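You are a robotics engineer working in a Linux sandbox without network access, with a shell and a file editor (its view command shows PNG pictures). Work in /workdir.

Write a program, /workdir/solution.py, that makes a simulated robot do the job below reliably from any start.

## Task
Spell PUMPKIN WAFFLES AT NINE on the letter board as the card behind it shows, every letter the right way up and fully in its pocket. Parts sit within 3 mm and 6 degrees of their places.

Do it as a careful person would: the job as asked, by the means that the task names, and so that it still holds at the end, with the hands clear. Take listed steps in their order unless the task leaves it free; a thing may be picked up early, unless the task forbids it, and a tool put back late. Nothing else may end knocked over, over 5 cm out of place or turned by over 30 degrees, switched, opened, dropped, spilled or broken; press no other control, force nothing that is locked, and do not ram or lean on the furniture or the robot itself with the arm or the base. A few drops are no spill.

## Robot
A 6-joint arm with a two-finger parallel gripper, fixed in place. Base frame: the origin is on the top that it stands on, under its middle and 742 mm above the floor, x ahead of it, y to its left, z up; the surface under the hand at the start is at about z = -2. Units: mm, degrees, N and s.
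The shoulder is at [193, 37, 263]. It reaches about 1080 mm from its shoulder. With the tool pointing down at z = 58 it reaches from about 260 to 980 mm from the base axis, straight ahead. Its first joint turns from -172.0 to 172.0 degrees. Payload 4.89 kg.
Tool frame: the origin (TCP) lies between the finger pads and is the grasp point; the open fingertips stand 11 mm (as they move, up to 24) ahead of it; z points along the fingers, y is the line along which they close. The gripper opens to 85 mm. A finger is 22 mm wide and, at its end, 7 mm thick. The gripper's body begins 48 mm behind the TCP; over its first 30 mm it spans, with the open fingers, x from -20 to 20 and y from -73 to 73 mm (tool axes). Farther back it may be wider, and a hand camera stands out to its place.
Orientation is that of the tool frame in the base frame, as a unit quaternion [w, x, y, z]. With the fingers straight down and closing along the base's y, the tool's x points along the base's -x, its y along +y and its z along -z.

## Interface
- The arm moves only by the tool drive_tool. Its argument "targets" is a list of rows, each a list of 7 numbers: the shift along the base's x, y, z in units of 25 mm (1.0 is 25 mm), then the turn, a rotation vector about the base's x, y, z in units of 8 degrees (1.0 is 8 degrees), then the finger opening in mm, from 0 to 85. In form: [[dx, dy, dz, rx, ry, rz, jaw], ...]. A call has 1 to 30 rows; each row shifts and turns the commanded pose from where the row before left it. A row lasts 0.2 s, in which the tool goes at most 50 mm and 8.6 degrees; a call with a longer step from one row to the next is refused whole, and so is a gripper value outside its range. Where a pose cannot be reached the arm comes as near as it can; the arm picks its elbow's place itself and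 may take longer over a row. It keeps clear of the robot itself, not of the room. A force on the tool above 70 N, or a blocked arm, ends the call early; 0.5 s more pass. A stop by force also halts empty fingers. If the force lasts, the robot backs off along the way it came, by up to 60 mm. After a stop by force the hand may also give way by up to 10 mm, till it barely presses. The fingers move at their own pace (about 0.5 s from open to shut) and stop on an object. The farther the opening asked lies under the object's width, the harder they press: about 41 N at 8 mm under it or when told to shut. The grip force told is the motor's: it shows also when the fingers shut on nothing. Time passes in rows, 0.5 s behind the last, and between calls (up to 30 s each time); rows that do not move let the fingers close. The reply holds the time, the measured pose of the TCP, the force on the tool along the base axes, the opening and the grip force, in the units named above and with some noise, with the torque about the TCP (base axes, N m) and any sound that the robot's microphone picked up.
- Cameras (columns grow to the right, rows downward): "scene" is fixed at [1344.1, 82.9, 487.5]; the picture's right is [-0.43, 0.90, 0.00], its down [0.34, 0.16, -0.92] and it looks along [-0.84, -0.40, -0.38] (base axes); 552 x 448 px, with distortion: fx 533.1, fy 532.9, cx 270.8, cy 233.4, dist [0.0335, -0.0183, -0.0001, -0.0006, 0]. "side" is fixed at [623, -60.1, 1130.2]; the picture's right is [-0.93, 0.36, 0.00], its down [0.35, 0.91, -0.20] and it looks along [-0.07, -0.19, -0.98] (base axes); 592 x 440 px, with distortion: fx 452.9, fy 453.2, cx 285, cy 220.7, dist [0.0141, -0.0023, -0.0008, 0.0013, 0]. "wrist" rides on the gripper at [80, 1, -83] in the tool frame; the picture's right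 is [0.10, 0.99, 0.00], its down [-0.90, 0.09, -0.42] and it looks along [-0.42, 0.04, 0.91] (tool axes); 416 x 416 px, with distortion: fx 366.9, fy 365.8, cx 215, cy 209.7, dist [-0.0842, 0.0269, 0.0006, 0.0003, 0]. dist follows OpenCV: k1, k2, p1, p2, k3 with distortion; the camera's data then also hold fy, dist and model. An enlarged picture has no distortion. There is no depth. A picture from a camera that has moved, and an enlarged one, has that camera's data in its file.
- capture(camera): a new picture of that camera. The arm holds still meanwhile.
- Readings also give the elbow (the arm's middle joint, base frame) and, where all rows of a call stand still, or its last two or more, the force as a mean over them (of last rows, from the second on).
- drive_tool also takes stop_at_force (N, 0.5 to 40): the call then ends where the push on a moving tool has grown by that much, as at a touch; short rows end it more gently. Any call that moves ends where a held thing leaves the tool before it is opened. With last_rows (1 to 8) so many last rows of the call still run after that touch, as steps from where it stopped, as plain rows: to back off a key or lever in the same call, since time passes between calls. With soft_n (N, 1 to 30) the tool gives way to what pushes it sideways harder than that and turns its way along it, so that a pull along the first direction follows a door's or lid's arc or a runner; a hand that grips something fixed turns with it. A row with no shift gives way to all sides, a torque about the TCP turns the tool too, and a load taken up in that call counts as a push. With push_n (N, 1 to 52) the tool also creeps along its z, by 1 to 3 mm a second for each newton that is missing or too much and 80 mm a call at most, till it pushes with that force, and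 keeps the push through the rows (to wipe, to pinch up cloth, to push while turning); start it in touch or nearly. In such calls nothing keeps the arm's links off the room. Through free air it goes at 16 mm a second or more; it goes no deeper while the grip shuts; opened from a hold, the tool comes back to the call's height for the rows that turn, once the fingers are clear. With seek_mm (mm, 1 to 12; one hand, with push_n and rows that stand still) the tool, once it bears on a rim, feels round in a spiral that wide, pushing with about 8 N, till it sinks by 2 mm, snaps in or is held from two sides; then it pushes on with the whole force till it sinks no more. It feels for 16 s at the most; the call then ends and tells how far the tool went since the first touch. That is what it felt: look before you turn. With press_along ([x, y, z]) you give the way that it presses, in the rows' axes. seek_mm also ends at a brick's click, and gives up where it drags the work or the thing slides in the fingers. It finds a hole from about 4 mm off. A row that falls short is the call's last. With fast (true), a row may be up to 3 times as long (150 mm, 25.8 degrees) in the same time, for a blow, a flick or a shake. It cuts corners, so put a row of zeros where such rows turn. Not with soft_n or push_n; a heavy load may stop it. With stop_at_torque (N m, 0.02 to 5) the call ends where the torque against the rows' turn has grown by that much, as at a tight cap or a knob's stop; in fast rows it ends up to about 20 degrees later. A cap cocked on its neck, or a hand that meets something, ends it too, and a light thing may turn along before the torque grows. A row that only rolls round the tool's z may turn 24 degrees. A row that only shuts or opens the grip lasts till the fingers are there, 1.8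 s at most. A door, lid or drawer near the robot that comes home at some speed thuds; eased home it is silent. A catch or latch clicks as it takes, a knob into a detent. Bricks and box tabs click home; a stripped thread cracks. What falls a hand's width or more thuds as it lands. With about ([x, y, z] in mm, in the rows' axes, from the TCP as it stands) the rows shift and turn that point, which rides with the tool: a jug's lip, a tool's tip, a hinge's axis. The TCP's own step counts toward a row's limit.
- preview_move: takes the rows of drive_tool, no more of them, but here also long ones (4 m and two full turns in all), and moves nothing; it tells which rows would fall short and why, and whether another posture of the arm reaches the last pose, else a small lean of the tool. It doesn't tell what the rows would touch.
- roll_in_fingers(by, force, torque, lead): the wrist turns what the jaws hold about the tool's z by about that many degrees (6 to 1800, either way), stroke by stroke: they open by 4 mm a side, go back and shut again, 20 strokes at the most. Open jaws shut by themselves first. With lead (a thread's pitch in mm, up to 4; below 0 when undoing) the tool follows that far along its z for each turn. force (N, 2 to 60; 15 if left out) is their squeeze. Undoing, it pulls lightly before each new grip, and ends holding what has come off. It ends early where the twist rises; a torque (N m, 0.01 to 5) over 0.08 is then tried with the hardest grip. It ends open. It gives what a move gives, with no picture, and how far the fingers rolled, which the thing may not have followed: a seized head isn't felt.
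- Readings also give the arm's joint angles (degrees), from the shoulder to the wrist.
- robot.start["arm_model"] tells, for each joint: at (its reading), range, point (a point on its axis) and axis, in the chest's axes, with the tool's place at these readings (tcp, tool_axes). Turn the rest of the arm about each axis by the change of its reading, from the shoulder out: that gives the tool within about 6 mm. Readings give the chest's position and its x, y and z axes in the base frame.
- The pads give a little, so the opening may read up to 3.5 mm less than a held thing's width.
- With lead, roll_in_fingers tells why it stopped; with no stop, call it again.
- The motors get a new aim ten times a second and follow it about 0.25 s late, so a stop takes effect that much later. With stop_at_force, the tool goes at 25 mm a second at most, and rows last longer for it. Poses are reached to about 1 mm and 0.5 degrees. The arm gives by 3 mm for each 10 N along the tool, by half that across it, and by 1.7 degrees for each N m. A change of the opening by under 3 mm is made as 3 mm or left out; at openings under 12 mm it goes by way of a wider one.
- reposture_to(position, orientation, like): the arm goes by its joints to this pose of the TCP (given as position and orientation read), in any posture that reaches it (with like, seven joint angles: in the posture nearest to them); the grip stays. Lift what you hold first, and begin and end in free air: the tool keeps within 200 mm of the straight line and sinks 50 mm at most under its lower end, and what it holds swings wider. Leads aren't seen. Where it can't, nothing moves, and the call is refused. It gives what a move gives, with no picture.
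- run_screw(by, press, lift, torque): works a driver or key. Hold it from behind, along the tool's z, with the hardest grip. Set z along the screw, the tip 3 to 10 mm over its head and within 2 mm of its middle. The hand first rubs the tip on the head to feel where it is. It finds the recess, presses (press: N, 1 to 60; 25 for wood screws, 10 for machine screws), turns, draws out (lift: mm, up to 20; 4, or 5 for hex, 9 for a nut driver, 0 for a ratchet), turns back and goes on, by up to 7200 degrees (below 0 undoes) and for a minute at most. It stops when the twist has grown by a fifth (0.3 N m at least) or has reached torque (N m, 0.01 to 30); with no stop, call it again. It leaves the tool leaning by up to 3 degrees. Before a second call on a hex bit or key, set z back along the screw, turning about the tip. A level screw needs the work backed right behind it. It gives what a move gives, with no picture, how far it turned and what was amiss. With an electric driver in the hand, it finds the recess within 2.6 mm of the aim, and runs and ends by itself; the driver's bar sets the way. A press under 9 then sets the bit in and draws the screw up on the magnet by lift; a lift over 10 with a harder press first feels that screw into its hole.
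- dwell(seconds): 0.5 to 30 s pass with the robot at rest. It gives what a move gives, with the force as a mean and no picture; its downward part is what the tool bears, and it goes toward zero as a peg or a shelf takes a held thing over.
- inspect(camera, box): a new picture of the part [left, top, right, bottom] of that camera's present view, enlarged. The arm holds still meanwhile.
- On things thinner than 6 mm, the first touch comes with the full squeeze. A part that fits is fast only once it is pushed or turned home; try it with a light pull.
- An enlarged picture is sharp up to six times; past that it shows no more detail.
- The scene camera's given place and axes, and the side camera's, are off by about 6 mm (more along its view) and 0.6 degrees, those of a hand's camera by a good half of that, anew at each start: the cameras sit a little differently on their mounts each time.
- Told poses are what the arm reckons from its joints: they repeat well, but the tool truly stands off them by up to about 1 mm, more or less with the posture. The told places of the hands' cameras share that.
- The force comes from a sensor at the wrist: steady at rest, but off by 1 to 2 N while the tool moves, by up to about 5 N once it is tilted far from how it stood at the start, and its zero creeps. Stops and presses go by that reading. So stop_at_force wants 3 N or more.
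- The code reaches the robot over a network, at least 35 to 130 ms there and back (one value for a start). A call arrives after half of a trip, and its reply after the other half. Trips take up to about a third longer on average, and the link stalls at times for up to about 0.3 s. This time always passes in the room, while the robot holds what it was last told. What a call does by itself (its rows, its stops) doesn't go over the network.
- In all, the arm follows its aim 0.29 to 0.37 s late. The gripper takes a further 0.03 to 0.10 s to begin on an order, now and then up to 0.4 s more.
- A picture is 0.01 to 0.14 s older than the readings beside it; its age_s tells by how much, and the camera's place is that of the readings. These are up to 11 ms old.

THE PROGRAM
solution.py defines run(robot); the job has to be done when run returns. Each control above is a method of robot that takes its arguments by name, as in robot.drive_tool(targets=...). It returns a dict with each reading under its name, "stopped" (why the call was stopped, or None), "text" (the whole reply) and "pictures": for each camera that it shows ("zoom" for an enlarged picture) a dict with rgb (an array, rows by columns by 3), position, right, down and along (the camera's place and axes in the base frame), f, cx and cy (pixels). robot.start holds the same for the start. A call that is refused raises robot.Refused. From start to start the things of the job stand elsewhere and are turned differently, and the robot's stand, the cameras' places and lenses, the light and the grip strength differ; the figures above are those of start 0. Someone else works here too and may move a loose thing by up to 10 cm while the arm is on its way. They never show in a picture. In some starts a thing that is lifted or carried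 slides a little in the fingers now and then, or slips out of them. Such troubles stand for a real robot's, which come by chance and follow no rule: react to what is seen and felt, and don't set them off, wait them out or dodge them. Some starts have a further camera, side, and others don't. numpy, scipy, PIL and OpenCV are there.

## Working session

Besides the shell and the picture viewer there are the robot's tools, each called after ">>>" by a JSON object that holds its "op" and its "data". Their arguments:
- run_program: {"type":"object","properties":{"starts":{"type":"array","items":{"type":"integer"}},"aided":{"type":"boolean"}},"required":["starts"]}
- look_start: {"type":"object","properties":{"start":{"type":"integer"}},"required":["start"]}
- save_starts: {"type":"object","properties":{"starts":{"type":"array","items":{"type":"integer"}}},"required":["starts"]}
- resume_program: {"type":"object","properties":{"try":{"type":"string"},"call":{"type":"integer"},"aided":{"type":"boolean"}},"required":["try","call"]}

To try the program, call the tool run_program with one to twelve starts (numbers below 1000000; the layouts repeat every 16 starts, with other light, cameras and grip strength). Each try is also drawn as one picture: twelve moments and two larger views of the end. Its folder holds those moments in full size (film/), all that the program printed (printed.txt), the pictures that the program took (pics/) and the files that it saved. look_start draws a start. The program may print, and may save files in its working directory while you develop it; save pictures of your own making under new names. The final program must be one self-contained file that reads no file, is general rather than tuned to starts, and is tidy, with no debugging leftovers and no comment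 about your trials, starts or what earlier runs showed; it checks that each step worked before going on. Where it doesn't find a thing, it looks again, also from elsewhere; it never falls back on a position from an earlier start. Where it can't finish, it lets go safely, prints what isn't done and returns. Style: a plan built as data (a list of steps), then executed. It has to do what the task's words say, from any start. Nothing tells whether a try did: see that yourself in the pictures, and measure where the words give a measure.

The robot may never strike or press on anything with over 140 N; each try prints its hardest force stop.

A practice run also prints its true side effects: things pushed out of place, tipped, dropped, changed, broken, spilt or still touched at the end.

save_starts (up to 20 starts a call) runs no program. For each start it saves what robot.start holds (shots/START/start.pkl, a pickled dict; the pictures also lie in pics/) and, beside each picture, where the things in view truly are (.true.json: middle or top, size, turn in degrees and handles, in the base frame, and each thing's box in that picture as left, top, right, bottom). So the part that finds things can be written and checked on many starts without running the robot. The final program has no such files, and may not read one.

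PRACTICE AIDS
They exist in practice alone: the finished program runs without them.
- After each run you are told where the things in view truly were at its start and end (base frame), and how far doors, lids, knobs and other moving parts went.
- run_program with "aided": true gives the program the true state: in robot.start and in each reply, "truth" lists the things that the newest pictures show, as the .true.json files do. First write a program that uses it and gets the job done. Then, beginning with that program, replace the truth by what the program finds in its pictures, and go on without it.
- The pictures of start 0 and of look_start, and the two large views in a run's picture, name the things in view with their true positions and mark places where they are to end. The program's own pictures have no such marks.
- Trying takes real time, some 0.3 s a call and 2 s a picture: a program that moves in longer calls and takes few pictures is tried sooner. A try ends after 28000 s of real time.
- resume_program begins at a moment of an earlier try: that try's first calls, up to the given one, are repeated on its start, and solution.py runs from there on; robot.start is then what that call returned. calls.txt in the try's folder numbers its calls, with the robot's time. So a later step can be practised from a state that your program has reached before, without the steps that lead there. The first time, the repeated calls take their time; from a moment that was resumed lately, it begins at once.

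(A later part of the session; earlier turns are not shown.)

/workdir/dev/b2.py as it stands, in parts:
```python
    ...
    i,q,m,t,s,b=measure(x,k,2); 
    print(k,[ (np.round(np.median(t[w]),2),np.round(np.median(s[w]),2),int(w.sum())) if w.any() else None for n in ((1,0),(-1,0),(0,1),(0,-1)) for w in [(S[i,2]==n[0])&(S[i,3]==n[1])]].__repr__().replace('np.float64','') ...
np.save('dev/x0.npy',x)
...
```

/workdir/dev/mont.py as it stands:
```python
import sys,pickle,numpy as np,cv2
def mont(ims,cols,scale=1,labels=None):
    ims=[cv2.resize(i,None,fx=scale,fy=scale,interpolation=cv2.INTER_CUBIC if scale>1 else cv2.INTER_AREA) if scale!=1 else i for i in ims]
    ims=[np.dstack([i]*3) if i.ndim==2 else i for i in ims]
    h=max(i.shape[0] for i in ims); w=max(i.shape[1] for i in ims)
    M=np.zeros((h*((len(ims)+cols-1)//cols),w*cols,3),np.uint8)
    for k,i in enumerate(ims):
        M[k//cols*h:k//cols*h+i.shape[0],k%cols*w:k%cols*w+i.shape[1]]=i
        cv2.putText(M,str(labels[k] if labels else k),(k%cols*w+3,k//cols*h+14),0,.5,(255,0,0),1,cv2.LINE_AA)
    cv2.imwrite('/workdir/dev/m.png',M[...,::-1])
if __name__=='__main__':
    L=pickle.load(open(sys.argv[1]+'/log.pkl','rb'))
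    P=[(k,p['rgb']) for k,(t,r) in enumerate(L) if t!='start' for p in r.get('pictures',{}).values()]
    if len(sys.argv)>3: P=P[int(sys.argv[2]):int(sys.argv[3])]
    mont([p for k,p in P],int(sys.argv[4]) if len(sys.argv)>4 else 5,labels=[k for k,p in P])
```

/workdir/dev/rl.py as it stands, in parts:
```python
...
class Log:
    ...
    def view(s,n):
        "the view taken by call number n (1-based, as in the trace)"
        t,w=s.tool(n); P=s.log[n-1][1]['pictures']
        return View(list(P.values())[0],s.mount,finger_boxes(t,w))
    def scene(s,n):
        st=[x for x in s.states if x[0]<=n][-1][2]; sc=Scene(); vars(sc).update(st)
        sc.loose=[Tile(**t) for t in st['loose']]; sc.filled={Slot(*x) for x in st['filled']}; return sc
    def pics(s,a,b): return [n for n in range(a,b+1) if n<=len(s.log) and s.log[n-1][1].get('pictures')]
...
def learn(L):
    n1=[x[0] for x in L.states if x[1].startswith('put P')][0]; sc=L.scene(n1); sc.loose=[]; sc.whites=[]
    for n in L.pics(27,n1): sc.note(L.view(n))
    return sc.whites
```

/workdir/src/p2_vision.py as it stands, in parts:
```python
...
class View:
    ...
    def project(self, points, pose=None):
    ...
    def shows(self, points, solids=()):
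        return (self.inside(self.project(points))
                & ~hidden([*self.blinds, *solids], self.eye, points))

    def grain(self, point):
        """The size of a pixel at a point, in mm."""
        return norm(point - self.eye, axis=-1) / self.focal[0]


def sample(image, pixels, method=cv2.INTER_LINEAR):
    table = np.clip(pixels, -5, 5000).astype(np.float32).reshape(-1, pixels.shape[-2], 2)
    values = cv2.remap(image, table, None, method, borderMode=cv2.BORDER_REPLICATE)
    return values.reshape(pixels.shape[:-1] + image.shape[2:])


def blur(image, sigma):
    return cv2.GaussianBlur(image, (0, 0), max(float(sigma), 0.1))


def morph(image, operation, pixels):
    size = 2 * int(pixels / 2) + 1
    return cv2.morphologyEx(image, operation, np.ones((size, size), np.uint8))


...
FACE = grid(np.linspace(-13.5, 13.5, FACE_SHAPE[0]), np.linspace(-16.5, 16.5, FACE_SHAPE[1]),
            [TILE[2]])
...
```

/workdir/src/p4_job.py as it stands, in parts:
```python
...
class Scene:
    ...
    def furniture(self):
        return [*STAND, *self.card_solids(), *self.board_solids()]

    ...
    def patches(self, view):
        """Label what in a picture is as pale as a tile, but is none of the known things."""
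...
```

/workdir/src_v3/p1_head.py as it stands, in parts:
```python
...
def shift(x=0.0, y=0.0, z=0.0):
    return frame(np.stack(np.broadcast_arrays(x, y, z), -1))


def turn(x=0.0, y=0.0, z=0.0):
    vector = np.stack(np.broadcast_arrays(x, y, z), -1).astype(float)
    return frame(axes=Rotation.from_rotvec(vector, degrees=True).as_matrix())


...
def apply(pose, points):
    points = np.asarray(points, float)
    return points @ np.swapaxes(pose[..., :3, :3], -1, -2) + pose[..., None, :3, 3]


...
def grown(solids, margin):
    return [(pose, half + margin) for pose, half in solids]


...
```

>>> {"op": "run_program", "data": {"starts": [10,12,7]}}

```text
start 10: the program ran to its end; ended at 1030 s after 559 calls; force stops 0; side effects: none; picture: runs/019_start10/film.png
truly, at the start (base frame, mm): letter p tile middle [213.0, 219.0, 5.0], turned -49.0 degrees; letter u tile middle [475.0, -427.0, 5.0], turned 27.0 degrees; letter m tile middle [827.0, -272.0, 5.0], turned 146.0 degrees; letter p tile middle [523.0, 276.0, 5.0], turned -76.0 degrees; letter k tile middle [827.0, -508.0, 5.0], turned 142.0 degrees; letter i tile middle [409.0, 183.0, 5.0], turned 162.0 degrees; letter n tile middle [800.0, -175.0, 5.0], turned -42.0 degrees; letter w tile middle [714.0, -42.0, 5.0], turned 68.0 degrees; letter a tile middle [819.0, -414.0, 5.0], turned 97.0 degrees; letter f tile middle [896.0, -48.0, 5.0], turned -131.0 degrees; letter f tile middle [640.0, -216.0, 5.0], turned 110.0 degrees; letter l tile middle [551.0, -372.0, 5.0], turned -144.0 degrees; letter e tile middle [628.0, -485.0, 5.0], turned -23.0 degrees; letter s tile middle [732.0, -194.0, 5.0], turned 134.0 degrees; letter a tile middle [329.0, 188.0, 5.0], turned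 131.0 degrees; letter t tile middle [298.0, -194.0, 5.0], turned 103.0 degrees
truly, at the end (base frame, mm): letter p tile middle [561.0, -11.0, 63.0], turned -46.0 degrees; letter u tile middle [509.0, 45.0, 63.0], turned -47.0 degrees; letter m tile middle [535.0, 17.0, 63.0], turned -47.0 degrees; letter p tile middle [484.0, 73.0, 63.0], turned -46.0 degrees; letter k tile middle [587.0, -39.0, 63.0], turned -47.0 degrees; letter i tile middle [613.0, -66.0, 63.0], turned -47.0 degrees; letter n tile middle [639.0, -94.0, 63.0], turned -47.0 degrees; letter w tile middle [435.0, 28.0, 49.0], turned -47.0 degrees; letter a tile middle [387.0, -17.0, 35.0], turned -47.0 degrees; letter f tile middle [513.0, -56.0, 49.0], turned -47.0 degrees; letter f tile middle [487.0, -28.0, 49.0], turned -47.0 degrees; letter l tile middle [539.0, -84.0, 49.0], turned -47.0 degrees; letter e tile middle [565.0, -111.0, 49.0], turned -47.0 degrees; letter s tile middle [591.0, -139.0, 49.0], turned -47.0 degrees; letter a tile middle [461.0, 0.0, 49.0], turned -47.0 degrees; letter t tile middle [413.0, -45.0, 35.0], turned -47.0 degrees
Setback in 'put K in row 1, pocket 5': the K slipped out of the fingers
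Setback in 'put K in row 1, pocket 5': the K slipped out of the fingers
Setback in 'put L in row 2, pocket 5': the L slipped out of the fingers
Setback in 'put S in row 2, pocket 7': the S slipped out of the fingers
Setback in 'put T in row 3, pocket 2': the T slipped out of the fingers
Done.

start 12: the program ran to its end; ended at 1876 s after 918 calls; force stops 1, the hardest at 70 N; side effects: none; picture: runs/019_start12/film.png
truly, at the start (base frame, mm): letter p tile middle [496.0, 112.0, 3.0], turned -66.0 degrees; letter u tile middle [775.0, -224.0, 3.0], turned -59.0 degrees; letter m tile middle [719.0, -418.0, 3.0], turned 166.0 degrees; letter p tile middle [385.0, -325.0, 3.0], turned -131.0 degrees; letter k tile middle [443.0, 175.0, 3.0], turned -146.0 degrees; letter i tile middle [397.0, 82.0, 3.0], turned 84.0 degrees; letter n tile middle [755.0, -684.0, 3.0], turned 151.0 degrees; letter w tile middle [626.0, -454.0, 3.0], turned -42.0 degrees; letter a tile middle [370.0, 170.0, 3.0], turned -79.0 degrees; letter f tile middle [438.0, -499.0, 3.0], turned -176.0 degrees; letter f tile middle [338.0, 46.0, 3.0], turned -57.0 degrees; letter l tile middle [358.0, -147.0, 3.0], turned -112.0 degrees; letter e tile middle [862.0, -425.0, 3.0], turned 34.0 degrees; letter s tile middle [926.0, -432.0, 3.0], turned 27.0 degrees; letter a tile middle [334.0, -262.0, 3.0], turned 28.0 degrees; letter t tile middle [291.0, 102.0, 3.0], turned 148.0 degrees
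truly, at the end (base frame, mm): letter p tile middle [613.0, -241.0, 60.0], turned -82.0 degrees; letter u tile middle [603.0, -166.0, 61.0], turned -82.0 degrees; letter m tile middle [608.0, -204.0, 61.0], turned -82.0 degrees; letter p tile middle [598.0, -129.0, 60.0], turned -82.0 degrees; letter k tile middle [618.0, -279.0, 61.0], turned -82.0 degrees; letter i tile middle [570.0, -440.0, 3.0], turned -99.0 degrees; letter n tile middle [494.0, -335.0, 33.0], turned -82.0 degrees; letter w tile middle [533.0, -138.0, 47.0], turned -82.0 degrees; letter a tile middle [468.0, -146.0, 33.0], turned -82.0 degrees; letter f tile middle [543.0, -212.0, 47.0], turned -82.0 degrees; letter f tile middle [548.0, -250.0, 47.0], turned -82.0 degrees; letter l tile middle [553.0, -288.0, 47.0], turned -82.0 degrees; letter e tile middle [498.0, -372.0, 33.0], turned -82.0 degrees; letter s tile middle [563.0, -363.0, 47.0], turned -82.0 degrees; letter a tile middle [538.0, -175.0, 47.0], turned -82.0 degrees; letter t tile middle [473.0, -184.0, 33.0], turned -82.0 degrees
Setback in 'put P in row 1, pocket 4': the P slipped out of the fingers
Setback in 'put I in row 1, pocket 6': the I slipped out of the fingers
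Setback in 'put W in row 2, pocket 1': the W slipped out of the fingers
Setback in 'put L in row 2, pocket 5': the L slipped out of the fingers
Setback in 'put T in row 3, pocket 2': the T slipped out of the fingers
Setback in 'put I in row 3, pocket 5': its tile is not found
Setback in 'put I in row 3, pocket 5': its tile is not found
Setback in 'put I in row 3, pocket 5': its tile is not found
Setback in 'put I in row 3, pocket 5': its tile is not found
Setback in 'put I in row 3, pocket 5': its tile is not found
Setback in 'put I in row 3, pocket 5': its tile is not found
Setback in 'put I in row 3, pocket 5': the fingers did not get hold of its tile
Setback in 'put I in row 3, pocket 5': its tile is not found
Setback in 'put I in row 3, pocket 5': its tile is not found
Not done: put I in row 3, pocket 5; check the board

start 7: the program ran to its end; ended at 1295 s after 681 calls; force stops 0; side effects: none; picture: runs/019_start7/film.png
truly, at the start (base frame, mm): letter p tile middle [942.0, -185.0, 5.0], turned -31.0 degrees; letter u tile middle [367.0, -56.0, 5.0], turned 60.0 degrees; letter m tile middle [525.0, 47.0, 5.0], turned -150.0 degrees; letter p tile middle [697.0, -634.0, 5.0], turned 0.0 degrees; letter k tile middle [1005.0, -289.0, 5.0], turned 113.0 degrees; letter i tile middle [306.0, -151.0, 5.0], turned 115.0 degrees; letter n tile middle [313.0, 155.0, 5.0], turned -42.0 degrees; letter w tile middle [437.0, -534.0, 5.0], turned 27.0 degrees; letter a tile middle [901.0, -412.0, 5.0], turned 91.0 degrees; letter f tile middle [462.0, -413.0, 5.0], turned -125.0 degrees; letter f tile middle [746.0, -403.0, 5.0], turned 145.0 degrees; letter l tile middle [283.0, 230.0, 5.0], turned -129.0 degrees; letter e tile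 middle [605.0, -433.0, 5.0], turned -10.0 degrees; letter s tile middle [772.0, -545.0, 5.0], turned 9.0 degrees; letter a tile middle [383.0, 88.0, 5.0], turned -25.0 degrees; letter t tile middle [647.0, -527.0, 5.0], turned -22.0 degrees
truly, at the end (base frame, mm): letter p tile middle [596.0, -149.0, 62.0], turned -41.0 degrees; letter u tile middle [539.0, -99.0, 62.0], turned -41.0 degrees; letter m tile middle [568.0, -125.0, 62.0], turned -41.0 degrees; letter p tile middle [511.0, -74.0, 62.0], turned -42.0 degrees; letter k tile middle [625.0, -175.0, 62.0], turned -41.0 degrees; letter i tile middle [538.0, -272.0, 35.0], turned -41.0 degrees; letter n tile middle [682.0, -224.0, 62.0], turned -41.0 degrees; letter w tile middle [468.0, -124.0, 48.0], turned -41.0 degrees; letter a tile middle [424.0, -173.0, 35.0], turned -41.0 degrees; letter f tile middle [524.0, -173.0, 48.0], turned -41.0 degrees; letter f tile middle [553.0, -198.0, 48.0], turned -41.0 degrees; letter l tile middle [581.0, -224.0, 48.0], turned -41.0 degrees; letter e tile middle [610.0, -249.0, 48.0], turned -41.0 degrees; letter s tile middle [638.0, -274.0, 48.0], turned -41.0 degrees; letter a tile middle [496.0, -148.0, 49.0], turned -41.0 degrees; letter t tile middle [453.0, -198.0, 35.0], turned -41.0 degrees
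Setback in 'put K in row 1, pocket 5': the K slipped out of the fingers
Setback in 'put I in row 1, pocket 6': the I slipped out of the fingers
Setback in 'put W in row 2, pocket 1': the W slipped out of the fingers
Setback in 'put F in row 2, pocket 3': the F slipped out of the fingers
Setback in 'put L in row 2, pocket 5': the L slipped out of the fingers
Setback in 'put S in row 2, pocket 7': the S slipped out of the fingers
Setback in 'put T in row 3, pocket 2': the T slipped out of the fingers
Done.
```

```bash
cd /workdir/runs/019_start12 && grep -n "SABOTAGE\|refind\|reply: [^s]\|70\.\| N " trace.txt | grep -v "best_grasp\|suspects\|examine\|fit_block\|measure_held\|lowered" | cut -c1-330 | head -40; echo; grep -n "STEP put I in row 1" -A60 trace.txt | grep -v "\] note" | cut -c1-200 | head -60
```

```text
84:[95] SABOTAGE front Slot(letter='P', row=0, column=3) [ 426.67 -365.16   75.65]
110:[132] SABOTAGE moveboard Slot(letter='K', row=0, column=4) [39.65 35.23]
115:[136] refind_board None
130:[153] SABOTAGE edge Slot(letter='I', row=0, column=5) [ 590.01 -406.28  108.61]
254:[283] == STEP put N in row 1, pocket 7 cpu 160
272:[301] shows_seated True N 1.00 [ 0.15  0.16  0.78  0.15 -0.92  0.55]
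278:[308] SABOTAGE board Slot(letter='W', row=1, column=0) [ 451.58 -161.45   97.45]
334:[366] SABOTAGE moveboard Slot(letter='F', row=1, column=2) [-17.55 -36.18]
339:[370] refind_board None
350:[384]    reply: stopped in row 1: the force on the tool passed its limit at 70 N (the readings are from after the stop); the commanded pose is now the measured one {} F [0.5, 0.7, -0.3] w 40.0 t 730.2
363:[399] SABOTAGE front Slot(letter='L', row=1, column=4) [ 418.89 -221.65   78.62]
423:[467] SABOTAGE moveboard Slot(letter='S', row=1, column=6) [-28.88 -25.99]
428:[472] refind_board None
465:[517] SABOTAGE board Slot(letter='T', row=2, column=1) [ 493.79 -375.99   99.63]
477:[536] == STEP put N in row 3, pocket 4 cpu 187
490:[551] shows_seated True N 1.00 [ 0.34 -0.37  0.1  -0.01  0.35 -0.28]
492:[551] == STEP put N in row 3, pocket 6 cpu 188
503:[566] shows_seated True N 0.99 [ 0.17  0.09  0.1  -0.25 -0.1   0.11]
524:[582] shows_seated True N 0.99 [ 0.63 -0.78 -0.76  0.87 -0.59  0.14]
530:[584] shows_seated True N 0.99 [ 0.43  0.27  0.09  1.06 -0.33  0.15]
536:[584] shows_seated True N 0.99 [ 0.42  0.39 -0.55  1.09  0.27  0.59]
734:[767] shows_seated True N 0.99 [ 0.82 -1.09 -1.41  0.42 -0.61  0.37]
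740:[769] shows_seated True N 0.99 [ 0.43  0.31  0.23  0.97 -0.53  0.19]
746:[769] shows_seated True N 0.99 [ 0.54  0.22 -0.65 -0.24 -0.17  0.66]
909:[915] shows_seated True N 0.99 [ 0.76 -0.98 -1.22  0.03  0.08 -0.06]
915:[917] shows_seated True N 0.99 [ 0.59 -0.24 -0.57  0.46 -0.18  0.25]
921:[917] shows_seated True N 0.99 [ 0.49  0.3  -0.07  0.26  0.26  0.57]

122:[144] == STEP put I in row 1, pocket 6 cpu 24
123-[144] best_grasp I at [ 305.11 -114.45    2.12] -60 cost 8.4 jaw 56.0 tilt 10
124-[144] best_grasp I at [396.21  84.27   2.12] 83 cost 2.3 jaw 56.0 tilt 0
126-[147] right_way_up flipped False
127-[147] best_grasp I at [ 305.11 -114.45    2.12] -60 cost 8.2 jaw 56.0 tilt 10
128-[147] best_grasp I at [396.89  82.82   2.12] 84 cost 2.1 jaw 56.0 tilt 0
129-[151] take None
130-[153] SABOTAGE edge Slot(letter='I', row=0, column=5) [ 590.01 -406.28  108.61]
132-[158] suspects [[581.0, -441.0, 11.0]]
134-[160] suspects [[582.0, -441.0, 11.0]]
136-[162] suspects []
138-[164] suspects [[580.0, -442.0, 11.0]]
140-[166] suspects []
141-[166] fit_block [ 576.03 -452.91  -12.25] up [ 0.21  0.94 -0.26] heading -178 fill 0.39
142-[166] examine [ 580.92 -440.62   11.12] -> None
144-[168] suspects []
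146-[170] suspects []
148-[172] suspects []
150-[174] suspects []
152-[176] suspects []
154-[178] suspects []
156-[180] suspects []
158-[182] suspects []
160-[184] suspects []
162-[186] suspects []
164-[188] suspects []
166-[190] suspects []
168-[193] suspects []
170-[195] suspects []
172-[197] suspects []
174-[199] suspects []
176-[201] suspects []
178-[204] suspects []
180-[207] suspects [[581.0, -441.0, 11.0]]
182-[209] suspects []
```

View /workdir/runs/019_start12/film.png

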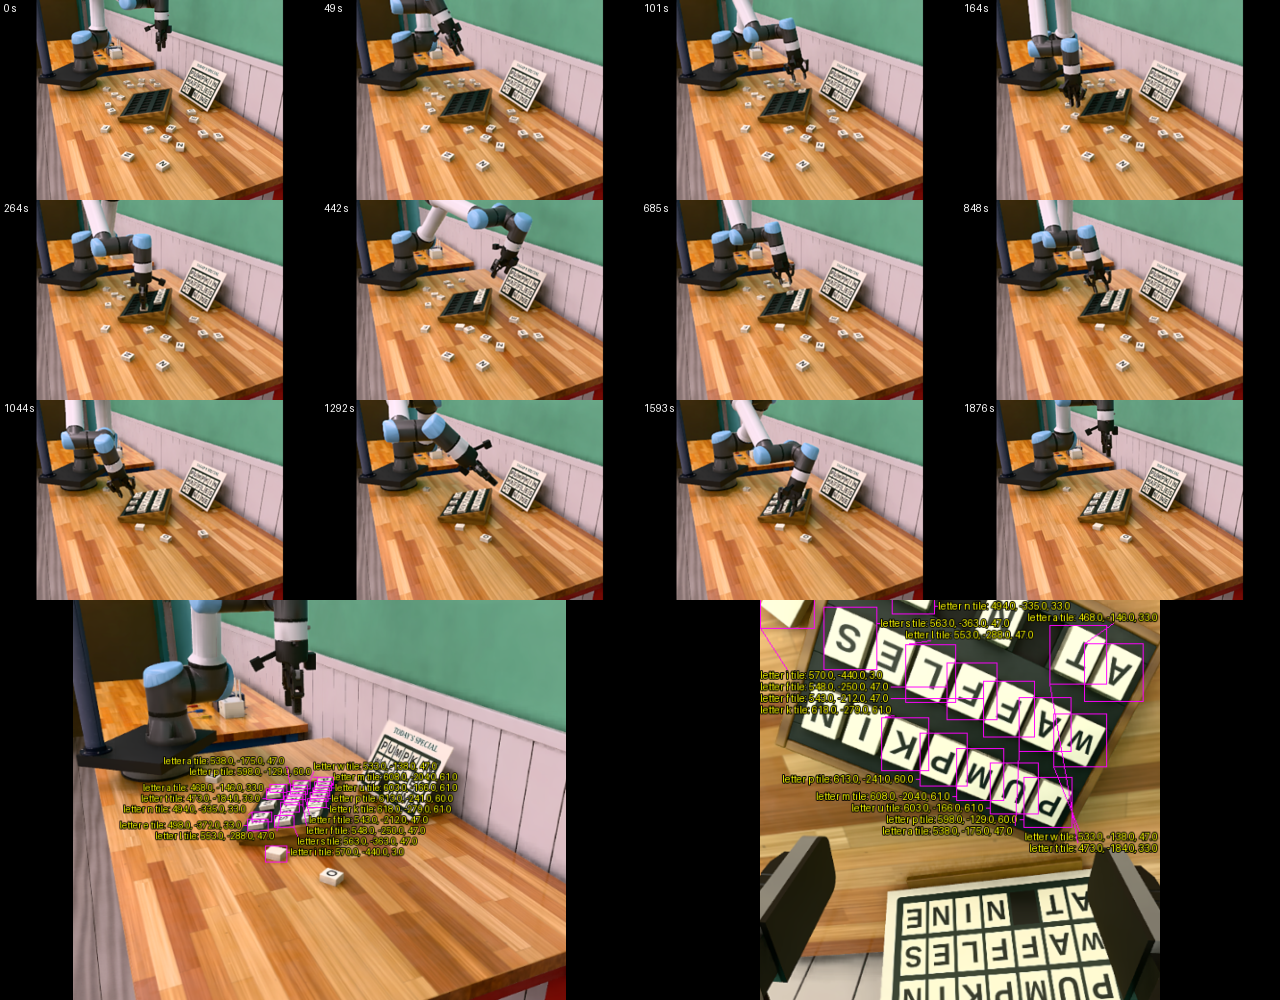

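```bash
cd /workdir/dev && sed -n 340,362p ../runs/019_start12/trace.txt | cut -c1-220; cat t30.py; python3 t30.py 19_12:160,162,164,166; python3 - <<'E'
from rl import *
L=Log('19_12')
for n in range(378,390):
    name,r,kw=L.log[n-1]
    print(n,name,r.get('position'),r.get('force'),r.get('grip_width'),r.get('grip_force'),r.get('stopped'), {k:(np.array(v).sum(0)[:6]*[25,25,25,8,8,8],len(v),v[-1][6]) if k=='targets' else v for k,v in kw.items()})
E
grep -n "fit_block" ../runs/019_start12/trace.txt
```

```text
[372] measure_held True slid [ 0.19 -0.07 -0.29 -0.01  0.08  0.02] at [-1.15  0.02 22.79] score 0.98 sup 1.00
[372] track support 0.94 n 308 moved [ 0.28  0.09  0.   -0.05]
[374]    lowered [-0.31  0.11  9.5 ]
[375]    lowered [ 0.02  0.29 -0.14]
[377] insert True
[378] shows_seated True F 1.00 [-0.34  0.02  0.13 -0.41  0.47  0.13]
[378] == STEP put F in row 2, pocket 4 cpu 173
[378] best_grasp F at [338.61  46.15   2.12] -56 cost 8.0 jaw 56.0 tilt 10
[380] note AEEFLNNORST
[380] best_grasp F at [338.46  46.27   2.12] -56 cost 7.9 jaw 56.0 tilt 10
[384]    reply: stopped in row 1: the force on the tool passed its limit at 70 N (the readings are from after the stop); the commanded pose is now the measured one {} F [0.5, 0.7, -0.3] w 40.0 t 730.2
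[384] take None
[386] measure_held True slid [ 0.86  0.64  0.22 -0.06  1.1   0.11] at [-2.28  0.04 23.93] score 0.97 sup 1.00
[386] track support 0.88 n 294 moved [-0.26 -0.12  0.    0.07]
[388]    lowered [-0.4  -0.54 10.5 ]
[389]    lowered [ 0.09 -0.44  0.47]
[391] insert True
[392] shows_seated True F 1.00 [-0.82 -0.51  0.58 -0.33  0.92 -0.1 ]
[392] == STEP put L in row 2, pocket 5 cpu 173
[392] best_grasp L at [ 358.09 -147.1     2.12] -112 cost 2.2 jaw 56.0 tilt 0
[394] note AEELNNORST
[394] best_grasp L at [ 358.55 -147.01    2.12] -112 cost 2.1 jaw 56.0 tilt 0
[398] take None
from rl import *
ims=[];lab=[]
for a in sys.argv[1:]:
    run,ns=a.split(':'); L=Log(run)
    for n in map(int,ns.split(',')):
        sc=L.scene(n); v=L.view(n); P=sc.patches(v); im=v.rgb.astype(np.uint8).copy()
        for val,c in ((1,(255,0,0)),(0,(0,0,255))):
            m=cv2.resize(np.uint8(P.labels==val),im.shape[1::-1],interpolation=0); cv2.drawContours(im,cv2.findContours(m,cv2.RETR_LIST,cv2.CHAIN_APPROX_NONE)[0],-1,c,1)
        ims.append(im); lab.append(n)
mont(ims,4,.85,labels=lab)
378 capture None None None None None {'camera': 'wrist'}
379 drive_tool [343.2, 38.8, 89.3] [0.2, 0.6, -0.1] 55.6 0.1 None {'targets': (array([-181.3,  251.7,  -42.3,    5.9,   15. ,   26.8]), 10, 56.0)}
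380 capture None None None None None {'camera': 'wrist'}
381 drive_tool [338.7, 44.6, 48.2] [-0.1, 0.2, 0.0] 55.6 0.1 None {'targets': (array([ -4.1,   6.1, -41.3,   0. ,   0. ,  -0.1]), 5, 56.0)}
382 drive_tool [339.2, 44.4, 25.7] [-0.3, 0.6, 0.2] 55.6 0.0 None {'targets': (array([  0.2,   0. , -22. ,   0. ,  -0.1,   0. ]), 5, 56.0), 'stop_at_force': 7}
383 drive_tool [340.5, 44.2, 26.3] [-0.7, 0.9, -0.2] 40.0 43.8 None {'targets': (array([0., 0., 0., 0., 0., 0.]), 2, 26.0)}
384 drive_tool [340.9, 44.1, 26.2] [0.5, 0.7, -0.3] 40.0 43.6 stopped in row 1: the force on the tool passed its limit at 70 N (the readings are from after the stop); the commanded pose is now the measured one {'targets': (array([ 3.9, -6. , 63.4, -0.1,  0. , -0.1]), 6, 26.0)}
385 drive_tool [531.1, -255.1, 133.9] [-0.2, 0.8, -0.2] 40.0 43.8 None {'targets': (array([ 190.3, -299.4,  106.8,    4.4,  -10.8,  -25.5]), 13, 26.0)}
386 capture None None None None None {'camera': 'wrist'}
387 drive_tool [537.6, -252.5, 95.0] [-0.2, 0.1, 0.4] 40.0 43.8 None {'targets': (array([  7.1,   2.6, -38.7,  -1. ,  -0.3,  -0.3]), 4, 26.0)}
388 drive_tool [540.8, -251.8, 79.2] [0.3, 0.3, -0.5] 40.0 43.7 None {'targets': (array([  3.4,   0.5, -15.8,   0. ,   0. ,   0. ]), 5, 26.0), 'stop_at_force': 6}
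389 drive_tool [543.0, -252.0, 69.4] [0.9, 0.4, 0.9] 40.0 44.0 None {'targets': (array([ 2.1,  0.2, -9.5,  0. ,  0. ,  0. ]), 5, 26.0), 'stop_at_force': 6}
141:[166] fit_block [ 576.03 -452.91  -12.25] up [ 0.21  0.94 -0.26] heading -178 fill 0.39
189:[216] fit_block [ 580.59 -443.34    2.58] up [-0.25  0.05  0.97] heading 97 fill 0.43
289:[321] fit_block [ 438.93 -158.33   33.92] up [ 0.04 -0.11  0.99] heading 63 fill 0.87
300:[329] fit_block [ 438.77 -158.65   33.84] up [ 0.09 -0.11  0.99] heading 65 fill 0.87
374:[412] fit_block [ 411.27 -247.38   12.53] up [0.04 1.   0.07] heading 95 fill 0.80
385:[420] fit_block [ 408.32 -248.05   12.77] up [-0.01  1.   -0.07] heading 97 fill 0.70
549:[594] fit_block [ 582.27 -447.19   -8.92] up [0.15 0.98 0.09] heading 5 fill 0.53
602:[646] fit_block [ 578.37 -443.96   -1.54] up [-0.22  0.95  0.23] heading 8 fill 0.57
620:[660] fit_block [ 578.93 -444.78   -1.97] up [ 0.23  0.94 -0.27] heading -162 fill 0.21
666:[709] fit_block [ 580.71 -447.01   -4.44] up [-0.97  0.01 -0.26] heading -88 fill 0.49
759:[779] fit_block [ 580.55 -440.95    2.  ] up [ 0.   -0.02  1.  ] heading 96 fill 0.57
770:[787] fit_block [ 577.13 -445.24   -3.19] up [ 0.29  0.93 -0.24] heading 169 fill 0.63
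785:[804] fit_block [ 569.97 -443.36   -0.74] up [ 0.29  0.93 -0.23] heading -175 fill 0.24
797:[814] fit_block [ 568.48 -441.94    0.65] up [ 0.27  0.93 -0.24] heading -172 fill 0.21
848:[863] fit_block [ 568.61 -444.81    0.2 ] up [-0.23  0.94  0.25] heading 11 fill 0.44
```

View /workdir/dev/m.png

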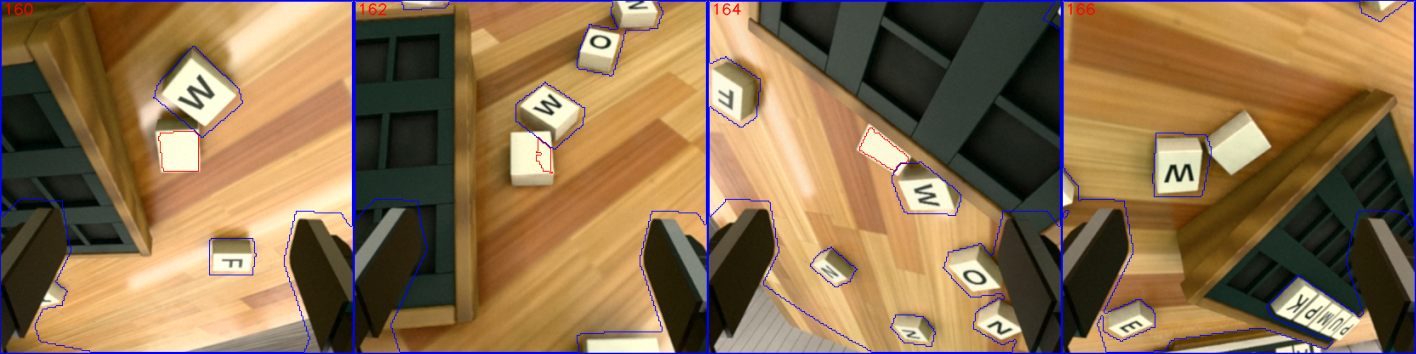

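```bash
cd /workdir/dev && grep -rn "passed its limit" ../runs/*/trace.txt ../runs/*/printed.txt ../runs/*/calls.txt | cut -c1-260; python3 - <<'E'
from rl import *
L=Log('19_12')
sc=L.scene(160); W=np.array(sc.whites); print(np.median(W,0),len(W)); print(np.c_[W,W[:,2]/W[:,0]][::6])
pose=shift(580.5,-441,2.1)@turn(z=96)
for n in (158,160,162,164,166):
    v=L.view(n); c=np.median(sample(v.rgb,v.project(apply(pose,FACE))),0); t=np.median(sample(v.rgb,v.project(apply(shift(-60,-40,-18)@pose,FACE))),0); print(n,c,c[2]/c[0],t,t[2]/t[0])
print(L.log[383][1]['text']); print(L.log[382][1]['text'])
E
```

```text
../runs/011_start5/trace.txt:230:[259]    reply: stopped in row 7: the force on the tool passed its limit at 70 N (the readings are from after the stop); the commanded pose is now the measured one {} F [-0.6, 0.8, -0.8] w 40.0 t 451.7
../runs/019_start12/trace.txt:350:[384]    reply: stopped in row 1: the force on the tool passed its limit at 70 N (the readings are from after the stop); the commanded pose is now the measured one {} F [0.5, 0.7, -0.3] w 40.0 t 730.2
../runs/006_start0/printed.txt:67:SEEK (-1.5, 1.5) [-1.3  1.8  0.4] -> [ -1.2   1.6 -10.8] [-0.9 -0.   0.6] stopped in row 3: the force on the tool passed its limit at 70 N (the readings are from after the stop); the commanded pose is now the measured one 1.90
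../runs/006_start0/printed.txt:81:stopped in row 3: the force on the tool passed its limit at 70 N (the readings are from after the stop); the commanded pose is now the measured one
../runs/013_start5/printed.txt:16:0.5 2 12 stopped in row 12: the force on the tool passed its limit at [-0.3, 0.0, 0.2] [-0.   0.   0.5]
[254.82 254.62 233.64] 23
[[254.65 254.55 238.36   0.94]
 [255.   254.99 239.34   0.94]
 [254.86 254.64 238.28   0.93]
 [244.3  249.28 209.62   0.86]]
158 [254.76 254.75 244.35] 0.959138 [254.16 230.   169.34] 0.6662466
160 [254.7  254.63 223.84] 0.8788553 [237.43 185.08 120.59] 0.5079177
162 [254.44 252.26 212.7 ] 0.8359509 [207.28 158.32  88.37] 0.42630598
164 [251.   248.53 215.84] 0.8599041 [226.12 176.74 115.94] 0.51270556
166 [228.3  227.62 189.34] 0.82934946 [200.44 150.9   79.71] 0.39766914
clock: 730.2
position: [340.9, 44.1, 26.2]
orientation: [-0.076, 0.469, 0.879, 0.044]
force: [0.5, 0.7, -0.3]
moment: [-0.07, 0.05, 0.02]
grip_width: 40.0
grip_force: 43.6
joint angles: [-24.7, 17.5, 0.0, 155.8, 164.9, 84.5, 31.2]
elbow: [179.2, -47.2, 667.9]
joints allow a turn about the tool's z of: [140.0, -200.0]
chest position: [-0.1, 0.1, 262.8]
chest axes: [[1.0, 0.0, 0.0], [0.0, 1.0, 0.0], [0.0, 0.0, 1.0]]
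stops so far: 1, the hardest at 70 N
stopped in row 1: the force on the tool passed its limit at 70 N (the readings are from after the stop); the commanded pose is now the measured one
clock: 729.5
position: [340.5, 44.2, 26.3]
orientation: [-0.078, 0.469, 0.879, 0.043]
force: [-0.7, 0.9, -0.2]
mean force: [-0.51, 0.45, 2.63]
moment: [-0.11, -0.02, 0.01]
grip_width: 40.0
grip_force: 43.8
joint angles: [-24.6, 17.4, 0.0, 155.8, 164.6, 84.5, 31.2]
elbow: [178.0, -47.0, 669.0]
joints allow a turn about the tool's z of: [140.0, -200.0]
chest position: [-0.1, 0.1, 262.8]
chest axes: [[1.0, 0.0, -0.0001], [0.0, 1.0, 0.0], [0.0001, 0.0, 1.0]]
```

```bash
cd /workdir/dev && sed -n 222,236p ../runs/011_start5/trace.txt | cut -c1-200; cat ../runs/013_start5/printed.txt | cut -c1-160 | head -40; python3 - <<'E'
from rl import *
for run in '19_12 19_7 19_10 15_13 15_21'.split():
    L=Log(run); out=[]
    for n,(name,r,kw) in enumerate(L.log):
        if name=='drive_tool' and len(kw['targets'])==2 and kw['targets'][0][6]==26 and not np.any(np.array(kw['targets'])[:,:6]):
            out.append(np.r_[n+1,np.subtract(r['position'],L.log[n-1][1]['position']),r['mean force'] if 'mean force' in r else r['mean_force'],r['force'],r['joint angles' if 'joint angles' in r else 'joint_angles'][3]])
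    out=np.array(out); print(run); print(out[np.argsort(-abs(out[:,6]))[:4]])
E
```

```text
[248] == STEP put A in row 3, pocket 1 cpu 26
[248] best_grasp A at [ 485.94 -291.35    1.78] -41 cost 1.6 jaw 49.0 tilt 0
[250] note AEFINNORT
[250] best_grasp A at [ 485.57 -292.06    1.78] -41 cost 1.6 jaw 49.0 tilt 0
[254] take None
[256] measure_held True slid [ 1.14 -0.21 -0.7  -0.02  0.62  0.03] at [-1.21  0.02 22.62]
[256] track support 1.00 n 82 moved [-0.38  1.28  0.    0.13]
[258]    lowered [0.5  0.19 9.76]
[259]    reply: stopped in row 7: the force on the tool passed its limit at 70 N (the readings are from after the stop); the commanded pose is now the measured one {} F [-0.6, 0.8, -0.8] w 40.0 t 451.
[259]    lowered [-0.26 -0.15 -0.17]
[261] insert True
[262] is_seated True A 1.00 [-0.85 -0.72  0.4  -0.51  0.13 -0.24]
[262] == STEP put T in row 3, pocket 2 cpu 26
[262] best_grasp T at [ 405.98 -236.81    1.79] 56 cost 0.4 jaw 56.0 tilt 0
[264] note EFINNORT
2 4 40 None [-1.7, 1.2, 14.3] [-0.8 -0.2  0.6]
2 4 30 None [-4.0, 0.3, 11.7] [-0.6 -0.2  0.4]
2 4 20 stopped in row 4: the force on the tool changed by as much a [-0.1, 0.0, 0.3] [-0.2 -0.2  0.5]
2 4 12 stopped in row 5: the force on the tool changed by as much a [0.2, 0.1, 0.6] [-0.6 -0.3  0.6]
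1 3 40 None [0.4, -1.5, 5.3] [0.2 0.2 0.4]
1 3 30 None [-0.2, 0.7, 5.6] [0.  0.4 0.4]
1 3 20 None [-1.8, 0.3, 8.0] [0.  0.4 0.4]
1 3 12 None [-0.4, -1.5, 5.2] [-0.3  0.4  0.5]
1 2 40 None [-1.1, -1.7, 4.2] [ 0.1 -0.   0.4]
1 2 30 None [-0.7, -1.5, 4.6] [-0.4 -0.1  0.5]
1 2 20 None [0.5, 0.4, 2.0] [-0.2 -0.1  0.6]
1 2 12 None [-1.0, 0.7, 4.9] [-0.4 -0.   0.6]
0.5 2 40 None [-0.1, 0.6, 3.1] [ 0.1 -0.3  0.3]
0.5 2 30 None [1.3, 0.5, 2.8] [-0.3 -0.3  0.3]
0.5 2 20 None [-1.2, 0.2, 2.7] [-0.2  0.1  0.3]
0.5 2 12 stopped in row 12: the force on the tool passed its limit at [-0.3, 0.0, 0.2] [-0.   0.   0.5]
19_12
[[383.     1.3   -0.2    0.6   -0.51   0.45   2.63  -0.7    0.9   -0.2  155.8 ]
 [274.     0.1   -0.2    0.4   -0.17   0.59   1.37   0.2    0.5    0.   155.2 ]
 [365.     0.     0.     0.2   -0.33   0.57   1.37  -0.5    0.2    1.3  102.5 ]
 [491.     0.     0.     0.3   -0.36   0.08   1.37  -0.5    0.1    1.3  147.9 ]]
19_7
[[319.     0.     0.     0.2   -0.54  -0.53   1.48  -0.8   -0.4    2.7  150.9 ]
 [293.    -0.1    0.     0.2   -1.34  -1.16  -1.4   -1.4   -1.1   -1.3  141.6 ]
 [172.     0.1    0.     0.2    0.74   0.07   1.28   0.8    0.1    1.5   97.8 ]
 [152.     0.    -0.2    0.2    1.25  -1.68   1.22   1.2   -1.7    1.7  121.7 ]]
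19_10
[[395.     0.1    0.1    0.2    1.15   0.06   2.67   1.4    0.     3.   106.8 ]
 [165.     0.     0.     0.1   -0.09   0.     2.55  -0.5   -0.5    4.2  141.4 ]
 [375.     0.1    0.1    0.1    0.95  -0.53   2.23   1.2   -0.6    2.6  121.2 ]
 [318.     0.    -0.1    0.2   -0.13  -0.36   2.11  -0.6   -0.6    2.4  113.  ]]
15_13
[[223.     0.1    0.     0.2   -0.05  -1.09   2.18  -0.6   -1.7    9.2  152.  ]
 [251.     0.2   -0.3    0.2   -0.68  -0.92   1.89  -0.8   -1.1    2.    53.1 ]
 [237.     0.4   -0.2    0.5   -0.19  -0.81   1.71  -0.2   -0.8    1.8   58.9 ]
 [109.     0.1    0.     0.3   -0.61  -0.51   1.64  -0.4   -0.2    1.5   96.8 ]]
15_21
[[ 93.     0.4    0.3    0.5   -0.34  -0.25   2.16   0.6   -0.3    0.4  150.8 ]
 [287.     0.     0.     0.1   -0.01   0.16   1.55   0.3    0.2    0.8  143.6 ]
 [217.     0.     0.     0.3   -0.4    0.22   1.47  -0.3   -0.1    1.4   53.3 ]
 [301.     0.     0.     0.1   -0.26   0.3    1.42  -0.5    0.3    1.7   17.8 ]]
```

```bash
cd /workdir/dev && cat > t33.py <<'E'
from rl import *
for run in sys.argv[1:]:
    L=Log(run); n1=[x[0] for x in L.states if x[1].startswith('put P')][0]; sc=L.scene(n1); W=np.array(learn(L)); T=sc.loose
    ratio=W[:,2]/W[:,0]; white=np.median(W,0)
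    A=[];B=[]
    for n in L.pics(11,n1):
        v=L.view(n); P=sc.patches(v); grain=np.median(v.grain(P.points))
        plain = morph(blur(v.rgb, 0.7), cv2.MORPH_CLOSE, 7 / grain) / np.float32(white)
        red,_,blue=np.moveaxis(plain,-1,0); rise=blue-morph(blue.copy(),cv2.MORPH_OPEN,60/grain)
        q=np.float32(np.where((rise>.2)&(blue>.5),blue/red,0))
        for t in T:
            F=apply(t.pose,FACE*(.8,.8,1))
            if v.shows(F,grown(sc.furniture(),3)).all() and v.grain(F[0])<1.45: A.append(np.median(sample(q,v.project(F))))
        B.append(q[::2,::2][P.labels!=0])
    A=np.array(A);B=np.concatenate(B)
    print(run,white.round(),'ratio p0,15,50',np.percentile(ratio,[0,15,50]),'tile q p2,10,50',np.percentile(A,[2,10,50]),'false%',[round(100*(B>t).mean(),2) for t in (.92,.88,.85,.8)])
E
(timeout 560 python3 t33.py 16_10 14_11 15_13 15_14 15_15 15_19 19_12 > /tmp/a.txt &  timeout 560 python3 t33.py 15_20 15_21 15_23 15_25 15_26 19_7 18_16 > /tmp/b.txt; wait); cat /tmp/a.txt /tmp/b.txt | sed 's/np.float64//g'
```

```text
16_10 [238. 208. 173.] ratio p0,15,50 [0.71 0.72 0.73] tile q p2,10,50 [0.99 1.   1.03] false% [(0.28), (0.59), (1.31), (1.96)]
14_11 [253. 247. 220.] ratio p0,15,50 [0.85 0.86 0.88] tile q p2,10,50 [0.99 1.   1.02] false% [(0.11), (0.18), (0.55), (1.5)]
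15_13 [189. 196. 199.] ratio p0,15,50 [1.02 1.04 1.05] tile q p2,10,50 [0.99 0.99 1.  ] false% [(1.26), (1.99), (2.33), (2.64)]
15_14 [243. 238. 193.] ratio p0,15,50 [0.76 0.78 0.79] tile q p2,10,50 [0.98 0.98 1.01] false% [(0.78), (0.81), (1.01), (2.06)]
15_15 [231. 231. 196.] ratio p0,15,50 [0.81 0.84 0.86] tile q p2,10,50 [1.   1.01 1.02] false% [(1.67), (1.98), (2.18), (2.56)]
15_19 [217. 212. 199.] ratio p0,15,50 [0.9  0.92 0.93] tile q p2,10,50 [1.   1.01 1.03] false% [(0.51), (0.77), (1.23), (2.34)]
19_12 [255. 254. 231.] ratio p0,15,50 [0.82 0.85 0.91] tile q p2,10,50 [0.94 0.96 1.01] false% [(0.1), (0.54), (0.96), (1.45)]
15_20 [215. 202. 183.] ratio p0,15,50 [0.83 0.84 0.85] tile q p2,10,50 [0.99 0.99 1.  ] false% [(1.09), (2.2), (2.88), (3.31)]
15_21 [232. 224. 195.] ratio p0,15,50 [0.82 0.82 0.83] tile q p2,10,50 [0.98 0.99 1.01] false% [(0.75), (1.56), (1.88), (2.4)]
15_23 [209. 223. 194.] ratio p0,15,50 [0.91 0.92 0.93] tile q p2,10,50 [1.   1.   1.01] false% [(0.69), (1.5), (1.83), (2.5)]
15_25 [199. 212. 177.] ratio p0,15,50 [0.87 0.9  0.91] tile q p2,10,50 [1.02 1.02 1.04] false% [(0.57), (1.61), (2.26), (2.94)]
15_26 [215. 216. 172.] ratio p0,15,50 [0.79 0.79 0.81] tile q p2,10,50 [0.99 1.   1.02] false% [(2.25), (2.72), (3.0), (3.57)]
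19_7 [211. 195. 180.] ratio p0,15,50 [0.82 0.83 0.84] tile q p2,10,50 [0.98 0.99 1.  ] false% [(0.24), (1.31), (1.83), (2.32)]
18_16 [214. 216. 178.] ratio p0,15,50 [0.82 0.83 0.83] tile q p2,10,50 [1.   1.01 1.03] false% [(0.35), (1.13), (1.57), (1.97)]
```

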